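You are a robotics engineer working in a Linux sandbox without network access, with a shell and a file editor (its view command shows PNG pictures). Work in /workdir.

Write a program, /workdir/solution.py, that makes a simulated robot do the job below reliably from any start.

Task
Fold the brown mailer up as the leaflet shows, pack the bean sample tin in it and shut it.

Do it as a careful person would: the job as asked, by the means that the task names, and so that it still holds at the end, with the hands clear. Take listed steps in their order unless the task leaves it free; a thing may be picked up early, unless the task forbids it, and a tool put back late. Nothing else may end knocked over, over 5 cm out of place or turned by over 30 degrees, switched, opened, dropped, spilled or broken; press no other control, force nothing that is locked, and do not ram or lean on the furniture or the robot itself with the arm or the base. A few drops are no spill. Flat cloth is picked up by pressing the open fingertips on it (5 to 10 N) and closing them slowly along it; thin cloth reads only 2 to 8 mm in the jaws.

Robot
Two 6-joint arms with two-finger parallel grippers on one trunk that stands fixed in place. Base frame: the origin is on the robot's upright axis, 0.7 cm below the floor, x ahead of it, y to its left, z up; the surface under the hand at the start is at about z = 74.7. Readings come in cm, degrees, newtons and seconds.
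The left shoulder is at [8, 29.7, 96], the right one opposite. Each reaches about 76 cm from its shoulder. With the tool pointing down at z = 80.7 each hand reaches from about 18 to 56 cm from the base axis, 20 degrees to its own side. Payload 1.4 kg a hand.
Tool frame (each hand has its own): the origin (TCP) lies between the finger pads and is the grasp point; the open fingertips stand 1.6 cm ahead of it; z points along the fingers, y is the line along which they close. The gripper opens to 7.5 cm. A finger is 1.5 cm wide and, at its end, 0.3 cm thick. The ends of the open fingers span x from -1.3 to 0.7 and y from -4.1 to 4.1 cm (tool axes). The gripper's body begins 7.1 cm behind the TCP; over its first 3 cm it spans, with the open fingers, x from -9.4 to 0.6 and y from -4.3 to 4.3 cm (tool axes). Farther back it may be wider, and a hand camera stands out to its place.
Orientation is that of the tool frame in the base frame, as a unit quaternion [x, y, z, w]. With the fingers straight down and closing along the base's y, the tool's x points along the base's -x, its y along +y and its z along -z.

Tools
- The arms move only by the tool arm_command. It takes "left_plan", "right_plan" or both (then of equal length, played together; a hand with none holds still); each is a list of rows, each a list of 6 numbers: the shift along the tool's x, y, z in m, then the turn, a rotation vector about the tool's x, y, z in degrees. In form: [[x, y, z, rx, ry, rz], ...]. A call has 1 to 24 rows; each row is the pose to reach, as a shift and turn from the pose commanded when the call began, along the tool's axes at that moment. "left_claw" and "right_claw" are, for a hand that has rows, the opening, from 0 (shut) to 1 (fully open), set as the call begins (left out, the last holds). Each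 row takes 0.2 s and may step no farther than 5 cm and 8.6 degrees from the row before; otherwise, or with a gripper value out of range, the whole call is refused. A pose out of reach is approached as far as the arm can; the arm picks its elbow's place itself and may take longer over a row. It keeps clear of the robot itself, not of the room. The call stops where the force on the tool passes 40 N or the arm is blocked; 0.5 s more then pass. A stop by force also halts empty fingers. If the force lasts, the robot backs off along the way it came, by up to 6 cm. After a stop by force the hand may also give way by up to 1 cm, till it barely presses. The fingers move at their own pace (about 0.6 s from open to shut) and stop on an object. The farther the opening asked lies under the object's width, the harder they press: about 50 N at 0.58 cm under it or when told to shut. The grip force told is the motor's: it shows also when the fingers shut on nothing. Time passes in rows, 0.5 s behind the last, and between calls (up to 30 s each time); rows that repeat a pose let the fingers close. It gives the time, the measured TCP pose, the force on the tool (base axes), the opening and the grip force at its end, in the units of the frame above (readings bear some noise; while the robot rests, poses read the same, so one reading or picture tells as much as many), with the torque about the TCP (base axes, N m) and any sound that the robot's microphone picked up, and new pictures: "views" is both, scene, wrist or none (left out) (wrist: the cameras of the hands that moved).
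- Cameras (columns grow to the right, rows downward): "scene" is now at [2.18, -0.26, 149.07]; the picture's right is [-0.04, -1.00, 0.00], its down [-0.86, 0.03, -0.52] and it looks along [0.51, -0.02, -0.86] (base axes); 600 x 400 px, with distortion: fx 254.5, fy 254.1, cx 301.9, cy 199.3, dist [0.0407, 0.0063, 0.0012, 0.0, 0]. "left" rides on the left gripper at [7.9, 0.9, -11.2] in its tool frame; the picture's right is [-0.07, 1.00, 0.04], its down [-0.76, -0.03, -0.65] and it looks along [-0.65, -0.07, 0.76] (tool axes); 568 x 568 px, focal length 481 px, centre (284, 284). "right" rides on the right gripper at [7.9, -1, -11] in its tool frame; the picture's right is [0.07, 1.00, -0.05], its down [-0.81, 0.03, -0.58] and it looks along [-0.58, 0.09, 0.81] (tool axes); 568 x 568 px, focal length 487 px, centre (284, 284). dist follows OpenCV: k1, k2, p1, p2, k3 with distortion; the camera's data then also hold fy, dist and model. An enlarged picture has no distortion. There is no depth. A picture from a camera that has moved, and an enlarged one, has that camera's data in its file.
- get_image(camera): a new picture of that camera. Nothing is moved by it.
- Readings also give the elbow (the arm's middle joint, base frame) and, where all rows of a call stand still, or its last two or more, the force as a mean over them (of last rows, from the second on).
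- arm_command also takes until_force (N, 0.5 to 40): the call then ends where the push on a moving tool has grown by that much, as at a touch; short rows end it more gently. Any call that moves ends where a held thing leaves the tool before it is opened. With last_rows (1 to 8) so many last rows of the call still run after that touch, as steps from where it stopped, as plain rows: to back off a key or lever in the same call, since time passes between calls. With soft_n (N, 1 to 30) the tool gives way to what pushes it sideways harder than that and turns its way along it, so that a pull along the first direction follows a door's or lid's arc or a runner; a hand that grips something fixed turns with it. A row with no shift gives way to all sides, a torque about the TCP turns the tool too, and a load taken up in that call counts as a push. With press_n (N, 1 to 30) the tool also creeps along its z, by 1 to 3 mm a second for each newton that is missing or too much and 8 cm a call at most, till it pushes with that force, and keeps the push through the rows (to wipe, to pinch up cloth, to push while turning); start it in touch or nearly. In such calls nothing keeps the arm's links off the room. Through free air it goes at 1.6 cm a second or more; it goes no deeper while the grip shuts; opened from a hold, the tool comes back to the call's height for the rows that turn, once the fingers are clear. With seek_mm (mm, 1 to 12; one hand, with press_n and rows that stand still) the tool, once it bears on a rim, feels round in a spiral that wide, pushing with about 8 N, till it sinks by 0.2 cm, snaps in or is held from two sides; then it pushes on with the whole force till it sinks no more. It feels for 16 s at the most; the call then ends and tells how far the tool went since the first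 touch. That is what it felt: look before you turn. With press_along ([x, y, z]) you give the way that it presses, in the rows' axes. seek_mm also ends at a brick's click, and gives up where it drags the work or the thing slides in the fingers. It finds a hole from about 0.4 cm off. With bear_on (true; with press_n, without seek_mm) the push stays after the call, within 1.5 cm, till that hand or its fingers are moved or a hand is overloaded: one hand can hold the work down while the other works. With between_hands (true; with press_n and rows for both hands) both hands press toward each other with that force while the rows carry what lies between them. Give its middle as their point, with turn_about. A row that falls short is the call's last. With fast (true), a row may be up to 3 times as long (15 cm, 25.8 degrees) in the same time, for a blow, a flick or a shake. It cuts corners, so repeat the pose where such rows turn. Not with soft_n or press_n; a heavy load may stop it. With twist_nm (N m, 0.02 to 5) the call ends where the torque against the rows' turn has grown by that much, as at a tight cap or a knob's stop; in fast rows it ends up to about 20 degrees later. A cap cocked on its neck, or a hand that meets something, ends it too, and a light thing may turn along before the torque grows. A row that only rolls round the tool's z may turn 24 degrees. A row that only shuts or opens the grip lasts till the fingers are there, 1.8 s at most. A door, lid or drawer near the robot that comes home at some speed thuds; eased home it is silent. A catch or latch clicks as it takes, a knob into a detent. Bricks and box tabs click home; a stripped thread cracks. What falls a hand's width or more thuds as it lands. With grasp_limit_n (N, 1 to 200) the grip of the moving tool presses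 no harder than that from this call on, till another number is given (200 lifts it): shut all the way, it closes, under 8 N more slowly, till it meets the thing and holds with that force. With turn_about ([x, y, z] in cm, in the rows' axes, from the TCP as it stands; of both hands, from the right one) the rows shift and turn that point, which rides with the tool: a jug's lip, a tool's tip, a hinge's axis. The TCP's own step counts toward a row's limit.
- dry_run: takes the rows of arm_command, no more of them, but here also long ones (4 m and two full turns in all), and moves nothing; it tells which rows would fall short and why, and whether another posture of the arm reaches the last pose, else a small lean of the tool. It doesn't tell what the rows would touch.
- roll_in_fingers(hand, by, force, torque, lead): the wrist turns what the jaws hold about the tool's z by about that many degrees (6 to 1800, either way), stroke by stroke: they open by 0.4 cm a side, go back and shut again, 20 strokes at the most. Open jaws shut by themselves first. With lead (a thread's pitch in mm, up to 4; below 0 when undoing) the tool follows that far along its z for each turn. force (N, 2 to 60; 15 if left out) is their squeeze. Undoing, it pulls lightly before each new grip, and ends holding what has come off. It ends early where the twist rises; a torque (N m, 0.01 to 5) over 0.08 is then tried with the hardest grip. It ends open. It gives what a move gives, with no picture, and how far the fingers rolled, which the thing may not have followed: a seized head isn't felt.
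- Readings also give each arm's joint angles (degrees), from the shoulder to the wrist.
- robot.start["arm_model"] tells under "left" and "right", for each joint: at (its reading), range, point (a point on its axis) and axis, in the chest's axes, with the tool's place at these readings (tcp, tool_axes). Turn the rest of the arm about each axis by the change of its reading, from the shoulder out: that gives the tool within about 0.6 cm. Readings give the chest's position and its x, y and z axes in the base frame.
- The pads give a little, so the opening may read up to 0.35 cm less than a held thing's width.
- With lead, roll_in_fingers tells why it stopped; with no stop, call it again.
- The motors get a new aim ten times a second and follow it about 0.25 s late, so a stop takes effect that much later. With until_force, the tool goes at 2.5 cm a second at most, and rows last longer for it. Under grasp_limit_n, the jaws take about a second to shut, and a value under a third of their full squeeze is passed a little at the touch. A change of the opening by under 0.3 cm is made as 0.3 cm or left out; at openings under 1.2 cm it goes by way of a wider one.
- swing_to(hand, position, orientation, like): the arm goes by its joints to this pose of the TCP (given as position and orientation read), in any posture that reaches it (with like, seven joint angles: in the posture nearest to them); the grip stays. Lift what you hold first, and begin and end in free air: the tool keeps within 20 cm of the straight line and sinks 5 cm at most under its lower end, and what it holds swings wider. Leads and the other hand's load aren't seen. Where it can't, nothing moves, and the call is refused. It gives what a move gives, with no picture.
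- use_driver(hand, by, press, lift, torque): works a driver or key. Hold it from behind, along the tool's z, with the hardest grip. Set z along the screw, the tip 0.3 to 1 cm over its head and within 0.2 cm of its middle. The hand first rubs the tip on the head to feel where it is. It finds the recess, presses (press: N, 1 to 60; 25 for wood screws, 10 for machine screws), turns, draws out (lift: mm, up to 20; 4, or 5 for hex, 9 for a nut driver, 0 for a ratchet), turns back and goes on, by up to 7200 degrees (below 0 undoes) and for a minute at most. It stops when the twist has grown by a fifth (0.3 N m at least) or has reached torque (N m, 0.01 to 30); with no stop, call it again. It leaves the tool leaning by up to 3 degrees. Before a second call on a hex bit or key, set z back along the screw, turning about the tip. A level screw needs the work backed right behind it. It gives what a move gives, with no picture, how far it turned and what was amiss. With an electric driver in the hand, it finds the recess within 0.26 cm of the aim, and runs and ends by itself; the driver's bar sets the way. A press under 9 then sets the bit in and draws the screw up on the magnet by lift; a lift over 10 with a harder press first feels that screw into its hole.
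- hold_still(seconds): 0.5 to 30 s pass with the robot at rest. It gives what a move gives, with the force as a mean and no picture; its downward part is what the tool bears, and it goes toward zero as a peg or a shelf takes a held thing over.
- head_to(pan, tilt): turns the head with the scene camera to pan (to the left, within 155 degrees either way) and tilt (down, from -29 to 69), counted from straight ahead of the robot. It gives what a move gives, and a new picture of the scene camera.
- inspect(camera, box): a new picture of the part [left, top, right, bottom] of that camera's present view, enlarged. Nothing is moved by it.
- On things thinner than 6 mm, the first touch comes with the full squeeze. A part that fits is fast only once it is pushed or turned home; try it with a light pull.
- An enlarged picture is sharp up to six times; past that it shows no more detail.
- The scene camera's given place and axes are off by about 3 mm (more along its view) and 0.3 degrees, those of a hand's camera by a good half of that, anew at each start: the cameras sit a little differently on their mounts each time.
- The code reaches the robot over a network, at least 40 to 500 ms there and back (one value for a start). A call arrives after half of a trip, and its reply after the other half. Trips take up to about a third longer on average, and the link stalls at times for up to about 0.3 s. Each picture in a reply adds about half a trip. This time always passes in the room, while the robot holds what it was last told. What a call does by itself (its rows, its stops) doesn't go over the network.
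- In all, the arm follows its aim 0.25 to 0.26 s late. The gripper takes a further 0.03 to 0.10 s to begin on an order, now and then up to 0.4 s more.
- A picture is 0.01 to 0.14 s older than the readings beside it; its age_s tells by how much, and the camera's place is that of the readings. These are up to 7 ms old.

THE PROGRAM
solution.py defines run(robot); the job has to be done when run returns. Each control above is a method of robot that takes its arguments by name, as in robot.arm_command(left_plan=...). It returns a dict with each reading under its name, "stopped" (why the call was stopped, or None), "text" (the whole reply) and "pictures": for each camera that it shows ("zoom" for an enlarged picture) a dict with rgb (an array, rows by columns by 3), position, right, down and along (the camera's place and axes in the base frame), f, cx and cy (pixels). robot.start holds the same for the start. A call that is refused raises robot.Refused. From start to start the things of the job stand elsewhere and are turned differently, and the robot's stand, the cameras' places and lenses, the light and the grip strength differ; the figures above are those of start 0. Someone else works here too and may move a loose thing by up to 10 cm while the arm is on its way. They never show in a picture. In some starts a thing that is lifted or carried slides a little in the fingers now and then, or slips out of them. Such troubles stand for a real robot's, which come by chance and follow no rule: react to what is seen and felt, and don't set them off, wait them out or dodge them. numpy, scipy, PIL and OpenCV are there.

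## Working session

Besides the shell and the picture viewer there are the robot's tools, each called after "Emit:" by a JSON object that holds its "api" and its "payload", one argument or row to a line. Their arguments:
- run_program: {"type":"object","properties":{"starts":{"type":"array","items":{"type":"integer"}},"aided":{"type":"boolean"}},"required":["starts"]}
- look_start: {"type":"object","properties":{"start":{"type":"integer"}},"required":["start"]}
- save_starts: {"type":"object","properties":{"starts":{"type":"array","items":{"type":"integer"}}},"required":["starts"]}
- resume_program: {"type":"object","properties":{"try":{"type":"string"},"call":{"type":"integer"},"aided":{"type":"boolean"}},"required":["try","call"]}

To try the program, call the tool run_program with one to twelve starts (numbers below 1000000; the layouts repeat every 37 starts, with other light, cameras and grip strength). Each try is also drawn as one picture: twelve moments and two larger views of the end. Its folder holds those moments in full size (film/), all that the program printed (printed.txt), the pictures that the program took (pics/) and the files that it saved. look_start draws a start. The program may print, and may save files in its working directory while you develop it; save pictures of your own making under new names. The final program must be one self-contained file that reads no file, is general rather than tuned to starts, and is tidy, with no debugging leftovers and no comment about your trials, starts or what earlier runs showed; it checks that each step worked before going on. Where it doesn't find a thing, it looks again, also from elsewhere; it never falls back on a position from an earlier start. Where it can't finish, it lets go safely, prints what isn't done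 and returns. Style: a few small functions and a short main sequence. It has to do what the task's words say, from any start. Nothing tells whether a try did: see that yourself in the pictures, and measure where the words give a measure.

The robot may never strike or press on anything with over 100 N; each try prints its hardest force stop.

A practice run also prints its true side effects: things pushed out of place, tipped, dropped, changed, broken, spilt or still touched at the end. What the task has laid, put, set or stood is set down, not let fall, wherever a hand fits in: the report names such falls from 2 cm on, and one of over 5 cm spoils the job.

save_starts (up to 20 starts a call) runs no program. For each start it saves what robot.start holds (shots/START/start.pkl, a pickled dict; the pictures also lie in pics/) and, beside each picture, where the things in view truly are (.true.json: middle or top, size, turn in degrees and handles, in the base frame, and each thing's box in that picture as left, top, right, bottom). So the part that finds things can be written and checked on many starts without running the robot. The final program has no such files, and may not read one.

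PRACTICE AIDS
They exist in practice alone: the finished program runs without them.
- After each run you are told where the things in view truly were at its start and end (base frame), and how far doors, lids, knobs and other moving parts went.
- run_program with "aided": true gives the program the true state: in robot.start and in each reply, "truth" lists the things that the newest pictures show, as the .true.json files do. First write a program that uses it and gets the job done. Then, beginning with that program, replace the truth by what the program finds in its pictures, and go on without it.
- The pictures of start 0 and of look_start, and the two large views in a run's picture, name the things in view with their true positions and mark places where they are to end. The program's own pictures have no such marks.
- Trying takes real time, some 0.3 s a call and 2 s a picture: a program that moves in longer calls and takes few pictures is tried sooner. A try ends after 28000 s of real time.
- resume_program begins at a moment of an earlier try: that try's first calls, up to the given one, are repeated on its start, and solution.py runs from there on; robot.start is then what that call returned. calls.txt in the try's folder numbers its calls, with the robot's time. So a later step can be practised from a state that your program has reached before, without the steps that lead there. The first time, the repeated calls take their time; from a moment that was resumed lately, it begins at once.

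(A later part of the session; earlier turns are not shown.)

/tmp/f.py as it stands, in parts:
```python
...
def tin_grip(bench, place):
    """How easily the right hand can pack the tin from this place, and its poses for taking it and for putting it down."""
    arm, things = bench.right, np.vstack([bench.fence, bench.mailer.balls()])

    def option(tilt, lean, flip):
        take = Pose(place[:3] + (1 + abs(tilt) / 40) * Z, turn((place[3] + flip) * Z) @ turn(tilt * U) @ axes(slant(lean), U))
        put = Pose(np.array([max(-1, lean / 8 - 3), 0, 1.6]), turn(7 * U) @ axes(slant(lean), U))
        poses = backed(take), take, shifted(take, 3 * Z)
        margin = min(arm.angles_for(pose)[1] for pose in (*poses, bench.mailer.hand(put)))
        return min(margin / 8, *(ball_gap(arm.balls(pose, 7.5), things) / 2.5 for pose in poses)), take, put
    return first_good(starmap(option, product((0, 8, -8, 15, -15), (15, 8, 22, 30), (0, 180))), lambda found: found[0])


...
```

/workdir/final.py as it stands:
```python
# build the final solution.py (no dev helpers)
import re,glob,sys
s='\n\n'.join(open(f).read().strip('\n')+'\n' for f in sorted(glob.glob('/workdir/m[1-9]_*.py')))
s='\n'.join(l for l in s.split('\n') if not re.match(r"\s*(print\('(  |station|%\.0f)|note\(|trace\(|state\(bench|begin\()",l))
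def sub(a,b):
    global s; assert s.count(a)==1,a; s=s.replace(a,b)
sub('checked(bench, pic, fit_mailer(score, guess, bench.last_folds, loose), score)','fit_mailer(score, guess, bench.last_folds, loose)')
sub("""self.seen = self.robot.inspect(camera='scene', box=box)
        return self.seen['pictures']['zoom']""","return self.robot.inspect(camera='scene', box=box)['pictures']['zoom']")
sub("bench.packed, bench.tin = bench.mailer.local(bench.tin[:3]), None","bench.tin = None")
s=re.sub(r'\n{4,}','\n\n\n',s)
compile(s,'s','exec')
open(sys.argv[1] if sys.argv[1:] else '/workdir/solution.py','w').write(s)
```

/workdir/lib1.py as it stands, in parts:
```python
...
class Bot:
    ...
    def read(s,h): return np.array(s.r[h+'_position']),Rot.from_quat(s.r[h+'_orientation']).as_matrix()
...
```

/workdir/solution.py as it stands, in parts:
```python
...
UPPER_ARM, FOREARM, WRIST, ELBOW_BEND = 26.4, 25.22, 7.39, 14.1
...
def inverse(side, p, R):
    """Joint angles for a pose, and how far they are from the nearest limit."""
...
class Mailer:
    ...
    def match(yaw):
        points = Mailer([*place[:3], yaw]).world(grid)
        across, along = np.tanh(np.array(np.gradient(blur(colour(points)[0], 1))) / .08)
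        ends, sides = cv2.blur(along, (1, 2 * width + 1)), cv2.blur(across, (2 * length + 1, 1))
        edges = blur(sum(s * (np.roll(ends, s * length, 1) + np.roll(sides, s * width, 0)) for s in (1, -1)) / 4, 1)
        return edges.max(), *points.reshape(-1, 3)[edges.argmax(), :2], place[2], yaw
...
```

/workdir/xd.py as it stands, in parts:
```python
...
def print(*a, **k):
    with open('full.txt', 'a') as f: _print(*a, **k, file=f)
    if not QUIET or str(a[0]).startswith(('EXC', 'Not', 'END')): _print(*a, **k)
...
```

```bash
cd /workdir && sed -n 1,118p m1_geom.py; cat m3_model.py | sed -n 1,113p
```

```text
"""Fold the brown mailer as its leaflet shows, pack the bean sample tin and shut it.

Lengths are in cm, angles in degrees, forces in N. A hand's position is that of its fingertips.
The mailer's own axes: U to its right, V towards its lid, Z up, from the table under its middle.
"""
import re
from collections import namedtuple
from contextlib import suppress
from itertools import islice, product, starmap

import cv2
import numpy as np
from scipy.ndimage import map_coordinates
from scipy.optimize import least_squares
from scipy.spatial import ConvexHull
from scipy.spatial.distance import cdist
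from scipy.spatial.transform import Rotation

U, V, Z = np.eye(3)
NIL, NOTHING = np.zeros(3), np.zeros((0, 4))
Pose = namedtuple('Pose', 'p R force', defaults=[NIL])


class Failed(Exception):
    """A step could not be done."""


# ---------------------------------------------------------------- geometry

def sin(a):
    return np.sin(np.radians(a))


def cos(a):
    return np.cos(np.radians(a))


def atan(y, x):
    return np.degrees(np.arctan2(y, x))


def norm(v):
    return np.linalg.norm(v, axis=-1)


def unit(v):
    return np.asarray(v, float) / norm(v)[..., None]


def turn(vector):
    return cv2.Rodrigues(np.radians(np.asarray(vector, float)))[0]


def turn_of(R):
    return Rotation.from_matrix(R).as_rotvec(degrees=True)


def axes(z, x):
    """The orientation with this z axis whose x axis is nearest to x."""
    z = unit(z)
    y = unit(np.cross(z, x))
    return np.column_stack([np.cross(y, z), y, z])


def between(a, b, count):
    """So many even steps from pose a to pose b, without a itself."""
    swing = turn_of(a.R.T @ b.R)
    return [Pose(a.p + k * (b.p - a.p), a.R @ turn(k * swing), a.force + k * (b.force - a.force))
            for k in np.arange(1, count + 1) / count]


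def step_count(a, b, shift, angle):
    return int(max(norm(b.p - a.p) / shift, norm(turn_of(a.R.T @ b.R)) / angle, norm(b.force - a.force) / 4)) + 1


# ---------------------------------------------------------------- the arms

UPPER_ARM, FOREARM, WRIST, ELBOW_BEND = 26.4, 25.22, 7.39, 14.1
TOOL = np.array([4.4, 0, 18.4])
TCP_TO_TIP = 1.6
MOUNT_FRONT, MOUNT_TOP, MOUNT_SHADOW = 15.5, 89.3, 22
JOINT_LOW = np.array([-148, -88, 2, -88, 2, -118])
JOINT_HIGH = np.array([173, 118, 175, 88, 178, 118])


def shoulder(side):
    return np.array([6, 30 * side, 96.])


def inverse(side, p, R):
    """Joint angles for a pose, and how far they are from the nearest limit."""
    d = p - R @ TOOL - shoulder(side)
    heading = atan(d[1], d[0])
    out, across, _ = turn(heading * Z).T
    pitch = atan(R[:, 2] @ out, R[2, 2]) % 360
    yaw = np.degrees(np.arcsin(np.clip(R[:, 2] @ across, -1, 1)))
    r, h = d @ out - 2 - WRIST * sin(pitch), d[2] - WRIST * cos(pitch)
    fold = (r * r + h * h - UPPER_ARM ** 2 - FOREARM ** 2) / (2 * UPPER_ARM * FOREARM)
    elbow = np.degrees(np.arccos(np.clip(fold, -1, cos(14))))
    lift = atan(r, h) - atan(FOREARM * sin(elbow), UPPER_ARM + FOREARM * cos(elbow))
    x = cos(pitch) * out - sin(pitch) * Z
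    q = np.array([-side * heading, lift, elbow + ELBOW_BEND, pitch - lift - elbow - ELBOW_BEND,
                  90 + side * yaw, side * atan(x @ R[:, 1], x @ R[:, 0])])
    return q, min(*(q - JOINT_LOW), *(JOINT_HIGH - q), 5 * (UPPER_ARM + FOREARM - np.hypot(r, h)), 5 * (d @ out - 8))


def forward(side, q):
    """Position and orientation at these joint angles, with the joints' places and axes."""
    out, across, _ = turn(-side * q[0] * Z).T
    pitch = q[1:4].sum()
    slopes = np.array([90, q[1], q[1] + q[2] - ELBOW_BEND, pitch, pitch + 90])[:, None]
    links = sin(slopes) * out + cos(slopes) * Z
    places = shoulder(side) + np.cumsum([NIL, *links[:4] * [[2], [UPPER_ARM], [FOREARM], [WRIST]], NIL], 0)
    R = np.column_stack([links[4], across, links[3]]) @ turn(side * (90 - q[4]) * U) @ turn(-side * q[5] * Z)
    return (places[-1] + R @ TOOL, R, places,
            np.array([-side * Z, across, across, across, -side * links[4], -side * R[:, 2]]))



# ---------------------------------------------------------------- the mailer

TABLE_GUESS = 74.2
TIN, LABEL = (12.5, 5.5, 3.4), (4.4, 7.5)
CARD = .3
HALF_DEPTH, WALL = 6.65, 6.25
Panel = namedtuple('Panel', 'parent hinge out corners')


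def make_panels():
    """Each panel of the flat blank: its parent, a point of its crease, the way it extends, its corners."""
    def both(half):
        return half + [(-u, v) for u, v in half[::-1]]

    ear = [(10.5, 6.95), (16.3, 6.95), (16.65, 7.3), (16.65, 11.15), (14.2, 12.48), (10.5, 12.73)]
    table = {
        'base': (None, NIL, NIL, both([(10.85, -6.65), (10.85, 6.65)])),
        'front': ('base', 6.65, -V, both([(.4, -11.93), (.85, -12.28), (1.05, -12.9), (10.5, -12.9), (10.5, -6.65)])),
        'back': ('base', 6.65, V, both([(10.5, 6.65), (10.5, 12.9)])),
        'lid': ('back', 12.9, V, both([(9.7, 12.9), (9.7, 25.85)])),
        'tuck': ('lid', 25.85, V, both([(9.25, 25.85), (9.25, 29.3), (9.08, 30.2), (8.58, 30.93), (7.85, 31.43),
                                        (6.95, 31.6)]))}
    for side, s in (('right ', 1), ('left ', -1)):
        for name, (parent, crease, corners) in {
            'outer': ('base', 10.85, [(10.85, -6.65), (11.3, -6.8), (17.1, -6.8), (17.1, 6.8), (11.3, 6.8),
                                      (10.85, 6.65)]),
            'top': (side + 'outer', 17.1, [(17.1, -6.4), (17.8, -6.4), (17.8, 6.4), (17.1, 6.4)]),
            'inner': (side + 'top', 17.8, [(u, v) for v, u in both([(6.4, 17.8), (6.08, 23.85), (4.75, 23.85),
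                                                                    (4.5, 24.15), (2.45, 24.15), (2.2, 23.85)])]),
            'back ear': ('back', 10.5, ear),
            'front ear': ('front', 10.5, [(u, -v) for u, v in ear]),
            'wing': ('lid', 9.7, [(9.7, 13.2), (10.6, 13.36), (11.5, 13.85), (12.4, 14.62), (13.3, 15.72),
                                  (14.2, 17.1), (15.05, 18.7), (15.05, 23.35), (9.7, 25.25)])}.items():
            table[side + name] = (parent, crease, s * U, [(s * u, v) for u, v in corners])
    return {name: Panel(parent, crease * out + CARD / 2 * Z, out, np.array([(u, v, CARD / 2) for u, v in corners]))
            for name, (parent, crease, out, corners) in table.items()}


def rim_points(corners):
    return np.vstack([np.linspace(a, b, int(norm(b - a)) + 1, endpoint=False)
                      for a, b in zip(corners, np.roll(corners, -1, 0))])


def cover(corners):
    """Points spread over a panel and along its rim."""
    inside = [(u, v, CARD / 2) for u, v in product(np.arange(-24, 32, 1.2), repeat=2)
              if cv2.pointPolygonTest(np.float32(corners[:, :2]), (u, v), True) > .5]
    return np.array([*rim_points(corners), *inside])


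PANELS = make_panels()
COVER = {name: cover(panel.corners) for name, panel in PANELS.items()}


def family(name):
    """A panel and all that hangs on it."""
    return [name] + [kin for child in PANELS if PANELS[child].parent == name for kin in family(child)]


RIMS = {name: ConvexHull(np.vstack([PANELS[kin].corners[:, :2] for kin in family(name)])).equations for name in PANELS}


class Mailer:
    """Where the mailer lies (x, y, the table's z, yaw) and how far each crease is folded."""

    def __init__(self, place, folds=None):
        self.place, self.folds = np.array(place, float), dict(folds or dict.fromkeys(PANELS, 0.))

    def world(self, points):
        return self.place[:3] + points @ turn(self.place[3] * Z).T

    def local(self, points):
        return (points - self.place[:3]) @ turn(self.place[3] * Z)

    def hand(self, pose):
        R = turn(self.place[3] * Z)
        return Pose(self.world(pose.p), R @ pose.R, R @ pose.force)

    def folded(self, name, points):
        """Where points of a panel of the flat blank are now, in the mailer's axes."""
        while name != 'base':
            panel = PANELS[name]
            points = panel.hinge + (points - panel.hinge) @ turn(self.folds[name] * np.cross(panel.out, Z)).T
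            name = panel.parent
        return points

    def frames(self):
        """How each panel is turned and shifted from its place in the flat blank."""
        found = {'base': (np.eye(3), NIL)}
        for name, (parent, hinge, out, _) in list(PANELS.items())[1:]:
            R, t = found[parent]
            turned = R @ turn(self.folds[name] * (out[1] * U - out[0] * V))
            found[name] = turned, t + (R - turned) @ hinge
        return map(np.array, zip(*found.values()))

    def bent(self, name, angle):
        return Mailer(self.place, {**self.folds, name: angle})

    def ways(self, name):
        """The way a panel extends now, and the way it goes when it is folded further."""
        root, out, up = self.folded(name, np.array([NIL, PANELS[name].out, Z]))
        return out - root, up - root

    def angle_of(self, name, point):
        """How far a panel would have to be folded to pass through this point."""
        out, up = self.bent(name, 0).ways(name)
        arm = point - self.folded(name, PANELS[name].hinge)
        return (atan(arm @ up, arm @ out) + 90) % 360 - 90

    def swept(self, name, top):
        return np.vstack([self.bent(name, angle).balls(family(name)) for angle in np.arange(top, self.folds[name], -12)])
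```

```bash
cd /workdir && sed -n '1,42p;66,112p;146,400p' m7_steps.py | grep -v "^ *note(\|^ *print('  \|^ *state("
```

```text
# ---------------------------------------------------------------- front wall and back wall

def settled(angle):
    """Where a crease comes to rest after it was folded so far."""
    return .55 * angle - 3


def overfold(bench, name, usual):
    """How far to fold a crease so that it rests square: as usual, or by as much more as it fell short before."""
    bench.tops[name] = min(176, bench.tops[name] + (89 - bench.mailer.folds[name]) / .6 * (bench.mailer.folds[name] > 65)
                           if name in bench.tops else usual)
    return bench.tops[name]


def wedge(bench, arm, entry, way):
    """Slide the leaning fingers under a lifted flap as far as its root, and lift what it hangs on."""
    reach(bench, arm, shifted(entry, 2 * Z - .5 * U))
    stroke(bench, arm, [shifted(entry, NIL, -Z), shifted(between(entry, way[0], 5)[1], NIL, 3 * U - Z),
                        shifted(way[0], NIL, 4 * U - Z)], .7)
    follow(bench, arm, [shifted(pose, NIL, pose.force + (1 + .5 * pose.force[2]) * U) for pose in way[1:]], V + Z)


def lift_ear(bench):
    edge = Edge('left front ear', (-16.65, -9.3), axes(slant(0, 5), -V), 7, 1.5)
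    hold(bench, bench.right, product((2, 4, 6), (-2, 0, 2)), [prying(bench.mailer, edge, a) for a in range(0, 70, 10)], 24)
    bench.mailer.folds[edge.panel] = settled(pry(bench, bench.left, edge, 55))


def lift_front(bench):
    R = turn(-10 * Z) @ axes(slant(-54, 3), -V)
    way = [pushing(bench.mailer, 'front', a, (-9.6, -11.3, -min(.5, a / 20)), turn(-.5 * min(a, 56) * U) @ R, 7 * min(1, a / 14))
           for a in (*range(0, 65, 8), 64)]
    hold(bench, bench.right, product((0, 2), (0, 2)), way, 24, bench.mailer.swept('front', 75))
    wedge(bench, bench.left, shifted(way[0], -7.5 * U), way)
    stroke(bench, bench.left, eased(way[:2:-1]) + [shifted(way[2], NIL), shifted(way[2], -8 * U)])
    bench.mailer.folds['front'] = settled(70)



def tipped(pose, pivot, by, force=NIL):
    return Pose(pivot + (pose.p - pivot) @ turn(by).T, turn(by) @ pose.R, turn(by) @ force)


def crease_back(bench, holder, arm):
    """Hold the back wall flat and tilt the base up by the front wall, so that afterwards the lid stays lifted."""
    def tilting(lean):
        return [tipped(front_grip(arm, 60 - tilt / 2, lean), HALF_DEPTH * V, -tilt * U, min(2.4, tilt / 5) * Z)
                for tilt in np.linspace(0, 80, 8)]

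    def leaving(lean):
        clear = shifted(front_grip(arm, 60, lean), -1.5 * V - .6 * Z)
        return [clear, backed(clear, 6.5), shifted(backed(clear, 6.5), 4 * Z)]
    mailer, s = bench.mailer, arm.side
    lean = first_good((30, 38, 22, 45, 14), lambda lean:
                      leeway(bench, arm, to_front(bench, arm, lean) + tilting(lean) + leaving(lean)))
    way = tilting(lean)
    card = Pose(np.vstack([mailer.folded(name, COVER[name]) for name in set(PANELS) - set(family('back'))]), np.eye(3))
    swept = np.vstack([mailer.world(tipped(card, HALF_DEPTH * V, -tilt * U).p) for tilt in (40, 55, 70, 84)])
    hold(bench, holder, product((6 * s, 8.5 * s), (9, 10)), way, 18, np.insert(swept, 3, CARD, 1))
    take_front(bench, arm, lean)
    with suppress(Failed):
        follow(bench, arm, way[1:])
    top = np.argmin([norm(mailer.world(pose.p) - arm.pose().p) for pose in way])
    stroke(bench, arm, [shifted(pose, NIL) for pose in way[max(3, top):2:-1]], 2)
    bench.holder, bench.grip, mailer.folds['back'] = None, None, 31
    withdraw(bench, holder, Z + s * U, 3 * Z + 7 * s * U)
    bench.park(holder)
    stroke(bench, arm, [shifted(pose, NIL) for pose in way[2::-1]], 2)
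    stroke(bench, arm, [shifted(front_grip(arm, angle, lean), NIL, -8 * Z) for angle in (60, 75, 90, 90, 75, 60)])
    stroke(bench, arm, way[:1], gap=5)
    stroke(bench, arm, leaving(lean), 1.5)
    mailer.folds['front'] = 40


def lay_base(bench):
    """Press the base down, in case the mailer has rocked over on to its lid."""
    low = tip((3, 0, 1), slant(15, 10))
    reach(bench, bench.right, shifted(low, 13 * Z))
    stroke(bench, bench.right, [low, shifted(low, 8 * Z)])
    bench.mailer.folds.update(front=40, back=31)


    way = [bearing(back, (-13.7, 12.5), push) for back, push in zip(np.linspace(mailer.folds['back'], 92, 4), (3, 5, 7, 9))]
    grip = bearing(92, (-15.3, 11.9), 22)
    reach(bench, arm, shifted(way[0], 3.5 * Z - 3 * V - 2 * U), 1.2)
    bench.grip = front_grip(bench.holder, 93)
    stroke(bench, arm, [shifted(way[0], 1.2 * Z)])
    arm.contact = FINGER_EDGE
    for pose in way + [shifted(grip, NIL, push * NOTCH_PUSH + along * V) for push, along in ((12, -5), (18, -7), (18, 8), (22, 0))]:
        stroke(bench, arm, [pose], .5)
    let_go(bench, True)
    bench.holder, bench.grip, bench.held = arm, grip._replace(p=mailer.local(arm.pose().p)), 'ears'
    mailer.folds.update(front=90, back=90)


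def lean_lid(bench):
    """Bend the lid back a little, so that its wings are out of the inner walls' way."""
    sweep(bench, bench.right, plan_sweep(bench, bench.right, 'lid', (1, 24.5, CARD), -28, -11, 2.4))


def pinch_side(bench, arm):
    """Hold the mailer down by its finished right wall."""
    grip = tip((10.5, -1.3, 2.5), slant(0, 20), -V, -18 * Z)
    reach(bench, arm, backed(grip), 4)
    stroke(bench, arm, [shifted(grip, NIL)])
    pinch(bench, arm, shifted(grip, NIL), 1)
    stroke(bench, arm, [grip])
    bench.holder, bench.grip, bench.held = arm, grip, 'side'


def raise_side(bench, arm):
    """Tip the mailer up by the wall that is held, put the fingers under the side's flap, and fold that up."""
    def lifting(lean, front, spot):
        way = [touching(mailer.bent(outer, wall).bent(inner, mailer.folds[inner] + 14), inner, (spot * s, -2, 0),
                        axes(slant(lean * s, front), -V), 1.7)[0] for wall in np.linspace(12, 90, 8)]
        return [shifted(way[0], (26.8 * s - way[0].p[0]) * U), *way]
    s, mailer, holder, (outer, _, inner) = -arm.side, bench.mailer, bench.holder, family(arm.name + ' outer')
    level, before = front_grip(holder, 90) if bench.held == 'front' else bench.grip, holder.pose().p
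    outside, *way = first_good(starmap(lifting, ((52, 15, 21), (50, 24, 21.2), (45, 30, 21.6), (38, 32, 22))),
                               lambda way: leeway(bench, arm, way[:2]))
    reach(bench, arm, shifted(outside, Z))
    bench.grip = shifted(tipped(level, level.p, -8 * s * V), 2.5 * Z, Z)
    stroke(bench, arm, [outside, shifted(way[0], NIL)], .7)
    for bench.grip in shifted(level, NIL, -2 * Z), level:
        stroke(bench, arm, way[:1], .7)
    mailer.place[:2] += (holder.pose().p - before)[:2]
    if bench.held == 'front':
        bench.grip, mailer.folds['front'] = front_grip(holder, 82), 82
    follow(bench, arm, way[1:])
    stroke(bench, arm, [shifted(pose, NIL) for pose in way[:1:-1]] + [shifted(way[1], 5 * s * U)], 1.5)
    mailer.folds[outer] = settled(90)


PALM_EDGE = np.array([.3, 0, -8.7])


def straddling(mailer, arm, wall, top, lean, spot=(19.7, -2), gap=4.2):
    """The pose with one finger on this spot of the inner wall and the other outside, and that finger's place."""
    s, (outer, strip, inner) = -arm.side, family(arm.name + ' outer')
    state = mailer.bent(outer, wall).bent(strip, top).bent(inner, mailer.folds[inner] + 10 * (top > mailer.folds[strip] + 4))
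    finger = state.folded(inner, np.array([spot[0] * s, spot[1], -.1]))
    return tip(finger + gap / 2 * (s * cos(lean) * U - sin(lean) * Z), slant(lean * s, 24)), finger


def creasing(mailer, arm, wall, top, lean, moments, *where):
    """The straddling pose whose push gives these moments at the outer wall's foot and at its top."""
    pose, finger = straddling(mailer, arm, wall, top, lean, *where)
    outer, strip, _ = family(arm.name + ' outer')
    levers = [np.cross(arm.side * V, finger - mailer.bent(outer, wall).folded(name, PANELS[name].hinge)) for name in (outer, strip)]
    return shifted(pose, NIL, np.linalg.solve([*levers, V], [*moments, 0]))


def crease_top(bench, arm):
    """Stand the outer wall up, bend its top crease over the ears, and fold that further while the wall leans out."""
    s, mailer, (outer, strip, _) = -arm.side, bench.mailer, family(arm.name + ' outer')
    rest = mailer.folds[outer]
    way = [shifted(straddling(mailer, arm, wall, mailer.folds[strip] + 2, 50)[0], NIL,
                   np.interp(wall, [rest, 90], [0, 2.5]) * mailer.bent(outer, wall).ways(outer)[1])
           for wall in np.linspace(max(26, rest - 12), 90, 7)]
    over = [shifted(straddling(mailer, arm, 90, top, lean)[0], NIL, -force * (s * cos(dip) * U + sin(dip) * Z))
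            for top, lean, dip, force in ((8, 50, 22, 5), (22, 48, 36, 8), (45, 45, 56, 8.5), (64, 38, 72, 9))]
    reach(bench, arm, shifted(way[0], 6 * s * U), 4.2)
    stroke(bench, arm, way[:1])
    follow(bench, arm, way[1:] + way[-1:])
    push_through(bench, arm, over, 2.3)
    follow(bench, arm, [creasing(mailer, arm, wall, top, 30, (foot, 23)) for wall, top, foot in
                        ((82, 80, 8), (72, 90, -3), (65, 96, -8), (60, 100, -12), (56, 103, -14), (52, 105, -15), (52, 105, -16))],
           U, until=lambda finger: abs(finger[0]) > 13.2)
    stroke(bench, arm, [creasing(mailer, arm, 50, top, 30, (0, moment)) for top, moment in ((85, 10), (60, 0), (35, 0))])
    mailer.folds.update({outer: 47, strip: settled(106)})


def astride(arm):
    """The pose with a finger on either side of a double wall and the palm just over it."""
    return tip((-10.5 * arm.side, 2.5, 1.8), slant(0, 48), -V)


def roll_side(bench, arm):
    """Stand the outer wall up with one finger, and with the other roll the inner wall over the ears into the box."""
    def rolling(height, lean, inward, down):
        return tip(((11 - 2.9 * cos(lean)) * s, -1, height + 2.9 * sin(lean)), slant(lean * s, 24), -V, (-inward * s, 0, -down))
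    s, mailer = -arm.side, bench.mailer
    rest, strip, _ = (mailer.folds[name] for name in family(arm.name + ' outer'))
    way = [creasing(mailer, arm, wall, top, lean, moments, (21.3, -1), 5.8) for wall, top, lean, *moments in
           ((rest, strip - 25, 40, 0, 0), (rest, strip, 48, 0, 0), (60, strip + 6, 52, 9, 4), (75, strip + 10, 52, 19, 5))]
    if norm(mailer.local(arm.pose().p) - way[0].p) > 5:
        reach(bench, arm, backed(way[0], 4), 5.8)
    stroke(bench, arm, way[:1], gap=5.8)
    follow(bench, arm, way[1:], U)
    push_through(bench, arm, [rolling(4.1, 46, 4.5, 0), rolling(4.6, 33, 3, 3)], 1.8)
    push_through(bench, arm, [rolling(4.9, 18, 1.5, 6), tip((9.2 * s, -.5, 3.5), slant(0, 26), -V, -3 * Z)], 2.7)
    stroke(bench, arm, [shifted(astride(arm), -.7 * s * U)], .5, gap=4.4)


# Each try at a lock: the fingers' gap, the push on the ears, and a new gap for the fingers between the ears.
LOCKING = ((.98, 16, 0), (1, 14, 0), (.96, 20, 0), (.99, 12, 1.7), (.97, 8, 0), (.98, 22, .75), (1.02, 14, 0), (.95, 22, 0),
           (.98, 14, 2.1), (1, 10, 0))


def squeeze_side(bench, arm):
    """Squeeze the double wall, bear on it with the palm, and ease the fingers till the tabs drop into their slots."""
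    pressing, clicks, walls = shifted(astride(arm), -.6 * Z, -20 * Z), bench.clicks, family(arm.name + ' outer')
    stroke(bench, arm, [astride(arm)] * 4, gap=.6, grasp_limit_n=200)
    bench.mailer.folds.update(dict.fromkeys(walls, 90))
    arm.contact, excess = PALM_EDGE, .04
    for gap, push, notch in LOCKING:
        if bench.held == 'ears':
            bench.grip = bench.grip._replace(force=push * NOTCH_PUSH)
            if notch:
                bench.move({bench.holder: [bench.holder.goal] * 5}, gap=notch)
        try:
            stroke(bench, arm, [pressing] * 2, gap=.5)
            stroke(bench, arm, [pressing] * 7, gap=gap - excess)
            excess = np.clip(excess + .7 * (arm.gap - gap), 0, .13)
        except Failed:
            pressing = pressing._replace(force=.75 * pressing.force)
        if bench.clicks > clicks:
            bench.locked |= {'front', 'back', arm.name + ' front ear', arm.name + ' back ear', *walls}
            bench.mailer.folds.update(dict.fromkeys(bench.locked, 90))
            with suppress(Failed):
                stroke(bench, arm, [pressing] * 4, gap=1.5)
            break
    stroke(bench, arm, [astride(arm)])
    stroke(bench, arm, [astride(arm)], gap=3)
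    withdraw(bench, arm, 6 * Z - 3 * V)
```

```bash
cd /workdir && awk 'length>125 && $0 !~ /^ *print\(.(  |station)/ {print FILENAME":"FNR": "$0}' m[1-9]_*.py
```

```text
m2_motion.py:134:             elif (slip := re.search(r'row (\d+).*left the tool', self.reply['text'])) and not any(len(arm.load) for arm in ways):
m4_vision.py:198:     return {**pic, 'position': p + R @ (pic['position'] - arm.read.p), **{way: R @ pic[way] for way in ('right', 'down', 'along')}}
m4_wision.py:6: CHAINS = [('back', 'lid', -1.4), ('lid', 'tuck', -2), *((side + a, side + b, k) for side in ('right ', 'left ') for a, b, k in
m4_wision.py:7:                                                         (('outer', 'inner', -1.6), ('outer', 'top', -1.4), ('top', 'inner', -1.1)))]
m4_wision.py:69:         outline = cv2.mean(card, panels)[0] * cv2.countNonZero(panels) - 9 * card[::3, ::3][(panels[::3, ::3] == 1) & ~brown].sum()
m5_bench.py:65:             if arm.unsure and inverse(arm.side, *arm.read[:2])[1] < 5 or self.reply[arm.name + '_joint angles'][3] < ELBOW_BEND:
m6_skills.py:69: HOLD_LEANS = (15, 10), (15, 25), (15, -10), (22, 0), (30, 10), (30, 25), (30, -10), (36, -3), (15, 40), (45, 10), (45, -10), (42, 25)
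m6_skills.py:193:         return 99 if margin < least else max(0, 12 + least - margin) / 5 + 2 * max(0, 2 - bench.room(arm, pose, things, True))
m6_tidy.py:7: DRAG_SPOTS = [*product(['base'], (0, 7, -7), [0]), *product(['back'], (0, 7, -7), [9.5]), *product(['lid'], (0, 7, -7), [19]),
m6_tidy.py:35:     return first_good((path(*option) for option in product(sorted(product(range(-12, 13, 4), repeat=2), key=norm), (0, .4, -.4))),
m6_tidy.py:48:     return ([Pose(points[0] + 3 * Z, R), Pose(points[0], R)] + [Pose(p, R, force * (pull - Z)) for p, pull in zip(points, pulls)]
m6_tidy.py:79:     go({arm: [shifted(pose, (arm.pose().p - pose.p) * (U + V), pose.force) for pose in way[-3:]] for arm, way in ways.items()})
m6_tidy.py:154:     _, arm, way, gap = first_good(tin_ways(bench, places), lambda option: min(option[0], way_ease(bench, *option[1:3], scenes)))
m7_steps.py:35:     way = [pushing(bench.mailer, 'front', a, (-9.6, -11.3, -min(.5, a / 20)), turn(-.5 * min(a, 56) * U) @ R, 7 * min(1, a / 14))
m7_steps.py:46:     return Pose(R @ [(lean / 9 - 9) * arm.side, 0, 3] - HALF_DEPTH * V, R @ axes(slant(-lean * arm.side), -arm.side * U), -16 * Z)
m7_steps.py:152:     for pose in way + [shifted(grip, NIL, push * NOTCH_PUSH + along * V) for push, along in ((12, -5), (18, -7), (18, 8), (22, 0))]:
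m7_steps.py:219:     levers = [np.cross(arm.side * V, finger - mailer.bent(outer, wall).folded(name, PANELS[name].hinge)) for name in (outer, strip)]
m7_steps.py:238:                         ((82, 80, 8), (72, 90, -3), (65, 96, -8), (60, 100, -12), (56, 103, -14), (52, 105, -15), (52, 105, -16))],
m7_steps.py:254:         return tip(((11 - 2.9 * cos(lean)) * s, -1, height + 2.9 * sin(lean)), slant(lean * s, 24), -V, (-inward * s, 0, -down))
m8_shut.py:10:         take = Pose(place[:3] + (1 + abs(tilt) / 40) * Z, turn((place[3] + flip) * Z) @ turn(tilt * U) @ axes(slant(lean), U))
m8_shut.py:48:         lacks = [(10 - min(arm.angles_for(pose)[1] for pose in way)) / 4, 1.2 - ball_gap(balls, things), 2 - mount_gap(balls),
m8_shut.py:90:     plan = plan_sweep(bench, arm, arm.name + ' wing', (13.9 * s, 18.6, 0), overfold(bench, arm.name + ' wing', 166), 90, 3.5, give={'lid': 3.5})
m8_shut.py:106:         return Pose(state.folded('tuck', np.array([6.8 * s, 28.7, CARD / 2])), turn((lid + tuck) * U) @ axes(slant(lean * s), s * U),
m8_shut.py:115:     near, *way, end, away = first_good(starmap(rolling, product((0, 5), (70, 76, 64, 82, 58))), lambda way: leeway(bench, arm, way))
m8_shut.py:128:     sweep(bench, arm, plan_sweep(bench, arm, 'lid', (-2 * arm.side, 26.9, 0), 60, 26, 3.2, 'tuck', {'tuck': .5}, (-4 * arm.side, 27.3, 0)))
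m8_shut.py:143:     path = [(rest - 14, tuck - 8, 0, 0), (rest, tuck, 0, 0), (rest / 2 + 25, tuck + 10, 1.4, 0), (49, 78, 2.7, -.3), (50, 95, 4, 0),
m8_shut.py:157:         return [pushing(bench.mailer, 'lid', angle, (0, 23, 0), R, force) for angle, force in ((rest - 16, 0), (rest, 0), (90, 16))]
m9_main.py:101:         ensure(bench, f'calibrate the {arm.name} arm', lambda: arm.good_views > count / 2, lambda: calibrate(bench, arm, count),
```

```bash
cd /workdir && cat > wrap.py <<'E'
# wrap long lines at the shallowest comma / for / operator inside brackets (whitespace only)
import glob,io,tokenize,ast,re
LIM=120
def wrap_once(src,skip):
    lines=src.split('\n');toks=list(tokenize.generate_tokens(io.StringIO(src).readline))
    for n,l in enumerate(lines,1):
        if len(l)<=LIM or l in skip or re.match(r"\s*print\('(  |station)",l): continue
        stack=[];c=[];fs=0
        for a,t in zip(toks,toks[1:]):
            if a.type==tokenize.FSTRING_START: fs+=1
            if a.type==tokenize.FSTRING_END: fs-=1
            if a.type==tokenize.OP and a.string in '([{': stack.append(a.end[1])
            if a.type==tokenize.OP and a.string in ')]}': stack.pop()
            if t.start[0]==n==a.start[0] and stack and not fs and t.type not in (tokenize.NL,tokenize.NEWLINE) and t.start[1]>a.end[1]:
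                infor=bool(re.search(r'\b(for|lambda) [\w, *()]*,$',l[:a.end[1]])) and not re.search(r'\bin\b',l[:a.end[1]].rsplit('for ',1)[-1])
                kind=0 if t.string=='for' else .1 if a.string==',' and not infor else .5 if t.string in ('+','-','if','or','and') else .8 if t.string=='@' else None
                if kind is not None and a.end[1]<=LIM and stack[-1]+len(l)-t.start[1]<=LIM and t.start[1]-stack[-1]>12:
                    c.append((len(stack)+kind+abs(t.start[1]-92)/100,t.start[1],stack[-1]))
        if not c: skip.add(l);print('cannot',l.strip()[:70],len(l));continue
        _,col,ind=min(c);lines[n-1:n]=[l[:col].rstrip(),' '*ind+l[col:]];return '\n'.join(lines)
for f in sorted(glob.glob('m[1-9]_*.py')):
    s0=s=open(f).read();skip=set()
    while (r:=wrap_once(s,skip)): s=r
    assert ast.dump(ast.parse(s))==ast.dump(ast.parse(s0));open(f,'w').write(s)
E
cat > e.py <<'E'
from sub import *
sub('m4_wision.py',"""CHAINS = [('back', 'lid', -1.4), ('lid', 'tuck', -2), *((side + a, side + b, k) for side in ('right ', 'left ') for a, b, k in
                                                        (('outer', 'inner', -1.6), ('outer', 'top', -1.4), ('top', 'inner', -1.1)))]""",
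"""CHAINS = [('back', 'lid', -1.4), ('lid', 'tuck', -2),
          *((side + a, side + b, k) for side in ('right ', 'left ')
            for a, b, k in (('outer', 'inner', -1.6), ('outer', 'top', -1.4), ('top', 'inner', -1.1)))]""")
sub('m2_motion.py',"""elif (slip := re.search(r'row (\\d+).*left the tool', self.reply['text'])) and not any(len(arm.load) for arm in ways):""",
"""elif ((slip := re.search(r'row (\\d+).*left the tool', self.reply['text']))
                  and not any(len(arm.load) for arm in ways)):""")
sub('m5_bench.py',"""if arm.unsure and inverse(arm.side, *arm.read[:2])[1] < 5 or self.reply[arm.name + '_joint angles'][3] < ELBOW_BEND:""",
"""if (arm.unsure and inverse(arm.side, *arm.read[:2])[1] < 5
                    or self.reply[arm.name + '_joint angles'][3] < ELBOW_BEND):""")
sub('m7_steps.py',"""LOCKING = ((.98, 16, 0), (1, 14, 0), (.96, 20, 0), (.99, 12, 1.7), (.97, 8, 0), (.98, 22, .75), (1.02, 14, 0), (.95, 22, 0),
           (.98""","""LOCKING = ((.98, 16, 0), (1, 14, 0), (.96, 20, 0), (.99, 12, 1.7), (.97, 8, 0),
           (.98, 22, .75), (1.02, 14, 0), (.95, 22, 0), (.98""")
sub('m8_shut.py',""" (49, 78, 2.7, -.3), (50, 95, 4, 0),
            (51, 103, 4.5, .6), (53, 108, 4.6, 1), (58, 109, 4.6, 1.2), (63""","""
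            (49, 78, 2.7, -.3), (50, 95, 4, 0), (51, 103, 4.5, .6), (53, 108, 4.6, 1),
            (58, 109, 4.6, 1.2), (63""")
sub('m6_tidy.py',""" *product(['lid'], (0, 7, -7), [19]),
              ('left outer', -14, 0), ('left inner', -21, 0), ('right""","""
              *product(['lid'], (0, 7, -7), [19]), ('left outer', -14, 0), ('left inner', -21, 0),
              ('right""")
E
python e.py && python wrap.py && python final.py && python - <<'E'
import ast
print(ast.dump(ast.parse(open('/workdir/solution.py').read()))==ast.dump(ast.parse(open('/workdir/old/final_v1.py').read())))
E
wc -l solution.py; awk 'length>120' solution.py | wc -l; grep -n '#' solution.py | grep -v -- '------'; grep -n -i 'truth\|open(\|pickle\|trial\|debug' solution.py
```

```text
cannot outline = cv2.mean(card, panels)[0] * cv2.countNonZero(panels) - 9 * c 131
cannot """The mailer that scores best, by its place and its loose creases: as 124
cannot HOLD_LEANS = (15, 10), (15, 25), (15, -10), (22, 0), (30, 10), (30, 25 133
cannot """How easily the right hand can pack the tin from this place, and its 122
True
2060 solution.py
4
674:# Pairs of creases whose turns make up for each other in a picture, in this ratio.
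678:# How far creases spring back when they are let go at a right angle.
1648:# Each try at a lock: the fingers' gap, the push on the ears, and a new gap for the fingers between the ears.
```

```bash
cd /workdir && cat m4_wision.py; sed -n 1,98p m4_vision.py
```

```text
# ---------------------------------------------------------------- seeing the folds

NAMES = list(PANELS)
# Pairs of creases whose turns make up for each other in a picture, in this ratio.
CHAINS = [('back', 'lid', -1.4), ('lid', 'tuck', -2),
          *((side + a, side + b, k) for side in ('right ', 'left ')
            for a, b, k in (('outer', 'inner', -1.6), ('outer', 'top', -1.4), ('top', 'inner', -1.1)))]
# How far creases spring back when they are let go at a right angle.
SPRING = {'front': -38, 'back': -18, 'lid': -50, 'tuck': -30, 'outer': -40, 'top': -42, 'inner': -33}


def make_rim_pieces():
    """The ends of short pieces of all panels' rims, and the panel that each belongs to."""
    rims = [rim_points(panel.corners) for panel in PANELS.values()]
    return (np.concatenate([np.stack([rim, np.roll(rim, -1, 0)], 1) for rim in rims]),
            np.repeat(range(len(rims)), list(map(len, rims))))


RIM_PIECES, RIM_OWNERS = make_rim_pieces()


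def in_sight(points, eye, R, t):
    """Which points no panel hides from the eye, with the panels turned by R and shifted by t."""
    points, eye = (points - t[:, None]) @ R, (eye - t[:, None]) @ R
    share = points[..., 2:] - CARD / 2
    share /= points[..., 2:] - eye[..., 2:]
    cells = np.int32(np.clip(points[..., :2] + share * (eye - points)[..., :2] + 40, 0, 79) * 25)
    hit = BLANK_MAP[cells[..., 1], cells[..., 0]] == np.arange(len(R))[:, None] + 1
    return ~(hit & (share[..., 0] > .005)).any(0)


def chroma(pic):
    light = np.log(blur(pic['rgb'], .8) + 2)
    return light[..., :1] - light[..., 1:]


def learn_palette(pic, blank):
    """The hues of the flat blank and of the table round it."""
    distance, hues = blank_distance(blank.local(PLAN)), chroma({'rgb': from_above(pic, blank.place[2])})
    return np.median(hues[distance < -1], 0), np.median(hues[abs(distance - 2) < 1], 0)


def likeness(pic, palette, arms):
    """A function that tells, in cm2, how well a mailer's outline and edges agree with this picture, around the arms."""
    free = np.ones(pic['rgb'].shape[:2], np.float32)
    for *centre, radius in arms:
        depth = (centre - pic['position']) @ pic['along']
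        cv2.circle(free, np.int32(project(pic, np.array(centre))), int((radius + .8) * pic['f'] / depth), 0, -1)
    light = np.log(blur(pic['rgb'][..., 0], .8) + 6)
    card = np.float32(np.clip(5 * ((chroma(pic) - palette[1]) / (palette[0] - palette[1])).min(-1) - 2.5, -1, 1)) * free
    inside = signed_distance((blur(card, 1) > -.3) & (free > 0)) < -4
    down, across = np.gradient(light) * inside
    edges = np.sqrt([blur((cos(a) * down - sin(a) * across) ** 2, 1) for a in range(0, 180, 30)])
    edges = np.tanh((edges - [blur(edge, 5) for edge in edges] - np.median(edges[:, inside])).clip(0) / .02)
    edges = ((edges - .1) * inside).reshape(6, -1)
    shade, brown = light[::3, ::3], card[::3, ::3] > 0

    def score(mailer):
        R, t = mailer.frames()
        eye = mailer.local(pic['position'])
        ends = RIM_PIECES @ R[RIM_OWNERS].transpose(0, 2, 1) + t[RIM_OWNERS, None]
        skin = CARD / 2 * R[RIM_OWNERS, :, 2]
        a, b, *faces = np.int32(16 * project(pic, mailer.world(np.array([*ends.swapaxes(0, 1), ends[:, 0] + skin,
                                                                          ends[:, 0] - skin]))))
        panels, lines = np.zeros((2, *card.shape), np.uint8)
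        nearness = np.bincount(RIM_OWNERS, ends[:, 0] @ (eye + 150 * Z)) / np.bincount(RIM_OWNERS)
        for k, face in product(nearness.argsort().tolist(), faces):
            cv2.fillPoly(panels, [face[RIM_OWNERS == k]], k + 1, shift=4)
        outline = cv2.mean(card, panels)[0] * cv2.countNonZero(panels) - 9 * card[::3, ::3][(panels[::3, ::3] == 1) & ~brown].sum()
        count, total, squares = (np.bincount(panels[::3, ::3][brown], shade[brown] ** n)[1:] for n in range(3))
        patchiness = 9 * (squares - total ** 2 / np.maximum(count, 1)).sum()
        slopes, seen = np.round(atan(*(b - a).T[::-1]) / 30) % 6, in_sight(ends.mean(1), eye, R, t)
        for k in range(6):
            cv2.polylines(lines, np.stack([a, b], 1)[seen & (slopes == k)], False, k + 1, 2, shift=4)
        drawn = np.flatnonzero(lines > 0)
        pixels = outline - patchiness + 2 * edges[lines.flat[drawn] - 1, drawn].sum()
        return pixels * (85 / pic['f']) ** 2 + 3 * ends[..., 2].clip(max=0).sum()
    return score


def fit_mailer(score, guess, before, loose):
    """The mailer that scores best, by its place and its loose creases: as guessed, as before, sprung back or near these."""
    def changed(x):
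        return Mailer(guess.place + [x[0] / 6, x[1] / 6, 0, x[2] / 2],
                      {**guess.folds, **{name: guess.folds[name] + by for name, by in zip(loose, x[3:])}})

    def merit(x):
        mailer = changed(x)
        if not -30 < min(mailer.folds.values()) <= max(mailer.folds.values()) < 120:
            return -np.inf
        surprise = np.min([abs(x), abs(x - undone) + 2, abs(x - sprung) + 2], 0)
        return score(mailer) - np.log1p(surprise / 4) @ (1 + (abs(undone) + abs(sprung) < 5))

    def climb(x, stages):
        best = merit(x)
        for step, count, some in stages:
            for way in some:
                best, x = max([(best, x)] + [(merit(x + k * step * way), x + k * step * way)
                                             for k in range(-count, count + 1) if k], key=lambda pair: pair[0])
        return best, x
    ways = list(np.eye(3 + len(loose)))
    ways += [ways[3 + loose.index(a)] + k * ways[3 + loose.index(b)] for a, b, k in CHAINS if a in loose and b in loose]
    undone = np.r_[NIL, [before[name] - guess.folds[name] for name in loose]]
    sprung = np.r_[NIL, [SPRING.get(name.split()[-1], 0) * (guess.folds[name] == 90) for name in loose]]
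    starts = [climb(x, [(9, 6, ways[:3])] * 3 + [(2, 3, ways[:3])] * 2)[1]
              for x in [0 * undone] + [x for x in (undone, sprung) if norm(x) > 8]]
    starts += [0 * undone] * int(norm(starts[0]) > 3)
    stages = [(4, 3, ways[3:]), (2, 2, ways), (5, 20, ways[3:]), (2, 3, ways), (4, 5, ways[3:]), (2, 2, ways)]
    _, x = max((climb(x, stages) for x in starts), key=lambda pair: pair[0])
    return changed(climb(x, [(1, 2, ways), (.5, 1, ways)] * 2)[1])

# ---------------------------------------------------------------- seeing

def camera_axes(pic):
    return np.column_stack([pic['right'], pic['down'], pic['along']])


def project(pic, points):
    x, y, z = np.moveaxis((points - pic['position']) @ camera_axes(pic), -1, 0)
    x, y = x / np.maximum(z, .1), y / np.maximum(z, .1)
    k1, k2, p1, p2, k3 = pic.get('dist', np.zeros(5))
    r = x * x + y * y
    radial = 1 + r * (k1 + r * (k2 + r * k3))
    return np.stack([pic['f'] * (x * radial + 2 * p1 * x * y + p2 * (r + 2 * x * x)) + pic['cx'] - .5,
                     pic.get('fy', pic['f']) * (y * radial + 2 * p2 * x * y + p1 * (r + 2 * y * y)) + pic['cy'] - .5],
                    -1)


def sample(image, pixels):
    return map_coordinates(image, np.moveaxis(pixels[..., ::-1], -1, 0), order=1, mode='nearest')


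def blur(image, sigma):
    return cv2.GaussianBlur(np.asarray(image, np.float32), (0, 0), sigma)


def redness(rgb):
    rgb = blur(rgb, 1.2) + 4
    return np.log(rgb[..., 0] / rgb[..., 1])


def signed_distance(mask):
    """Distance in pixels from the mask's border, negative inside."""
    outside, inside = (cv2.distanceTransform(m.astype(np.uint8), cv2.DIST_L2, 0) for m in (~mask, mask))
    return np.where(mask, .5 - inside, outside - .5)


def make_blank_map():
    numbers = np.zeros((2000, 2000), np.uint8)
    for number, panel in enumerate(PANELS.values(), 1):
        cv2.fillPoly(numbers, [np.int32((panel.corners[:, :2] + 40) * 25 * 16)], number, shift=4)
    return numbers


BLANK_MAP = make_blank_map()
BLANK_FIELD = signed_distance(BLANK_MAP > 0) / 25 + .02


def blank_distance(points):
    """How far points in the mailer's axes lie outside the flat blank's outline."""
    return sample(BLANK_FIELD, (points[..., :2] + 40) * 25)


def outline_rays(pic):
    """Rays, in the camera's axes, along the border between brown card and green table."""
    red = redness(pic['rgb'])
    down, across = np.gradient(blur(red, 1.2))
    rows, columns = np.nonzero(cv2.Canny(np.int16(across * 1e4), np.int16(down * 1e4), 250, 400, L2gradient=True))
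    pixels = np.column_stack([columns, rows])
    way = unit(np.column_stack([across[rows, columns], down[rows, columns]]))
    profile = sample(red, pixels + np.arange(-6, 7)[:, None, None] * way)
    low, high = profile[:2].mean(0), profile[-2:].mean(0)
    step = (high - low) * (high > .04) * (low > -.55)
    clean = step > max(.25, .8 * np.percentile(np.r_[step, 0], 85))
    shift = (.5 - (profile[2:-2] - low)[:, clean] / (high - low)[clean]).sum(0)
    pixels = (pixels[clean] + shift[:, None] * way[clean])[::3]
    return np.column_stack([pixels + .5 - [pic['cx'], pic['cy']], np.full(len(pixels), pic['f'])])


def outline_misfit(mailer, eye, rays):
    eye, rays = mailer.local(eye), rays @ turn(mailer.place[3] * Z)
    slopes = rays / np.minimum(rays[:, 2:], -1)
    return np.minimum(*(blank_distance(eye + (z - eye[2]) * slopes) for z in (0, CARD)))


def fit(misfit, start, spread, scales, usual=None):
    """Robust least squares, from coarse to fine, with a weak pull towards the usual values."""
    usual, found = start if usual is None else usual, start
    for scale in scales:
        def cost(x):
            e = misfit(x) / scale
            return np.r_[.3 * e / np.hypot(1, e), (x - usual) / spread]
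        found = least_squares(lambda t: cost(found + (t - 1) * spread), np.ones(len(start)), diff_step=.001,
                              max_nfev=12, ftol=1e-3).x * spread - spread + found
    return found


PLAN_STEP = .5
PLAN = np.stack(np.meshgrid(np.arange(0, 100, PLAN_STEP), np.arange(-65, 85, PLAN_STEP), [0.]), -1)[:, :, 0]


def from_above(pic, height):
    """The picture redrawn as a plan of the level at this height."""
    return cv2.remap(pic['rgb'], np.float32(project(pic, PLAN + height * Z)), None, cv2.INTER_LINEAR)


def matches(plan, weights, reach, yaws):
    """Where and how turned a pattern of weights fits a plan, best first: the match, x, y and the yaw."""
```

```bash
cd /workdir && cat > e.py <<'E'
from sub import *
sub('m4_wision.py',"""outline = cv2.mean(card, panels)[0] * cv2.countNonZero(panels) - 9 * card[::3, ::3][(panels[::3, ::3] == 1) & ~brown].sum()""",
"""outline = (cv2.mean(card, panels)[0] * cv2.countNonZero(panels)
                   - 9 * card[::3, ::3][(panels[::3, ::3] == 1) & ~brown].sum())""")
sub('m4_wision.py',"The mailer that scores best, by its place and its loose creases: as guessed, as before, sprung back or near these.","The place and loose creases that score best: as guessed, as before, sprung back, or near one of these.")
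sub('m6_skills.py',"HOLD_LEANS = (15, 10), (15, 25), (15, -10), (22, 0), (30, 10), (30, 25), (30, -10), (36, -3), (15, 40), (45, 10), (45, -10), (42, 25)",
"HOLD_LEANS = ((15, 10), (15, 25), (15, -10), (22, 0), (30, 10), (30, 25),\n              (30, -10), (36, -3), (15, 40), (45, 10), (45, -10), (42, 25))")
sub('m8_shut.py',"and its poses for taking it and for putting it down.","and its poses to take it and to put it down.")
sub('m7_steps.py',"# Each try at a lock: the fingers' gap,","# Ways to ease a wall's tabs home: the fingers' gap,")
sub('m7_steps.py',"and a new gap for the fingers between the ears.","and a new gap for the fingers there.")
E
python e.py; python final.py /tmp/f.py; python unused.py; python final.py; awk 'length>120' solution.py | wc -l; cp solution.py old/final_v2.py
```

```text
undefined set()
long []
["print('While letting go:', trouble)", "print(f'Trying to {aim}: {trouble}')", "print('The tin is packed and the mailer is shut.')", 'print(f\'Not done ({trouble}): {", ".join(todo)}.\')']
0
```

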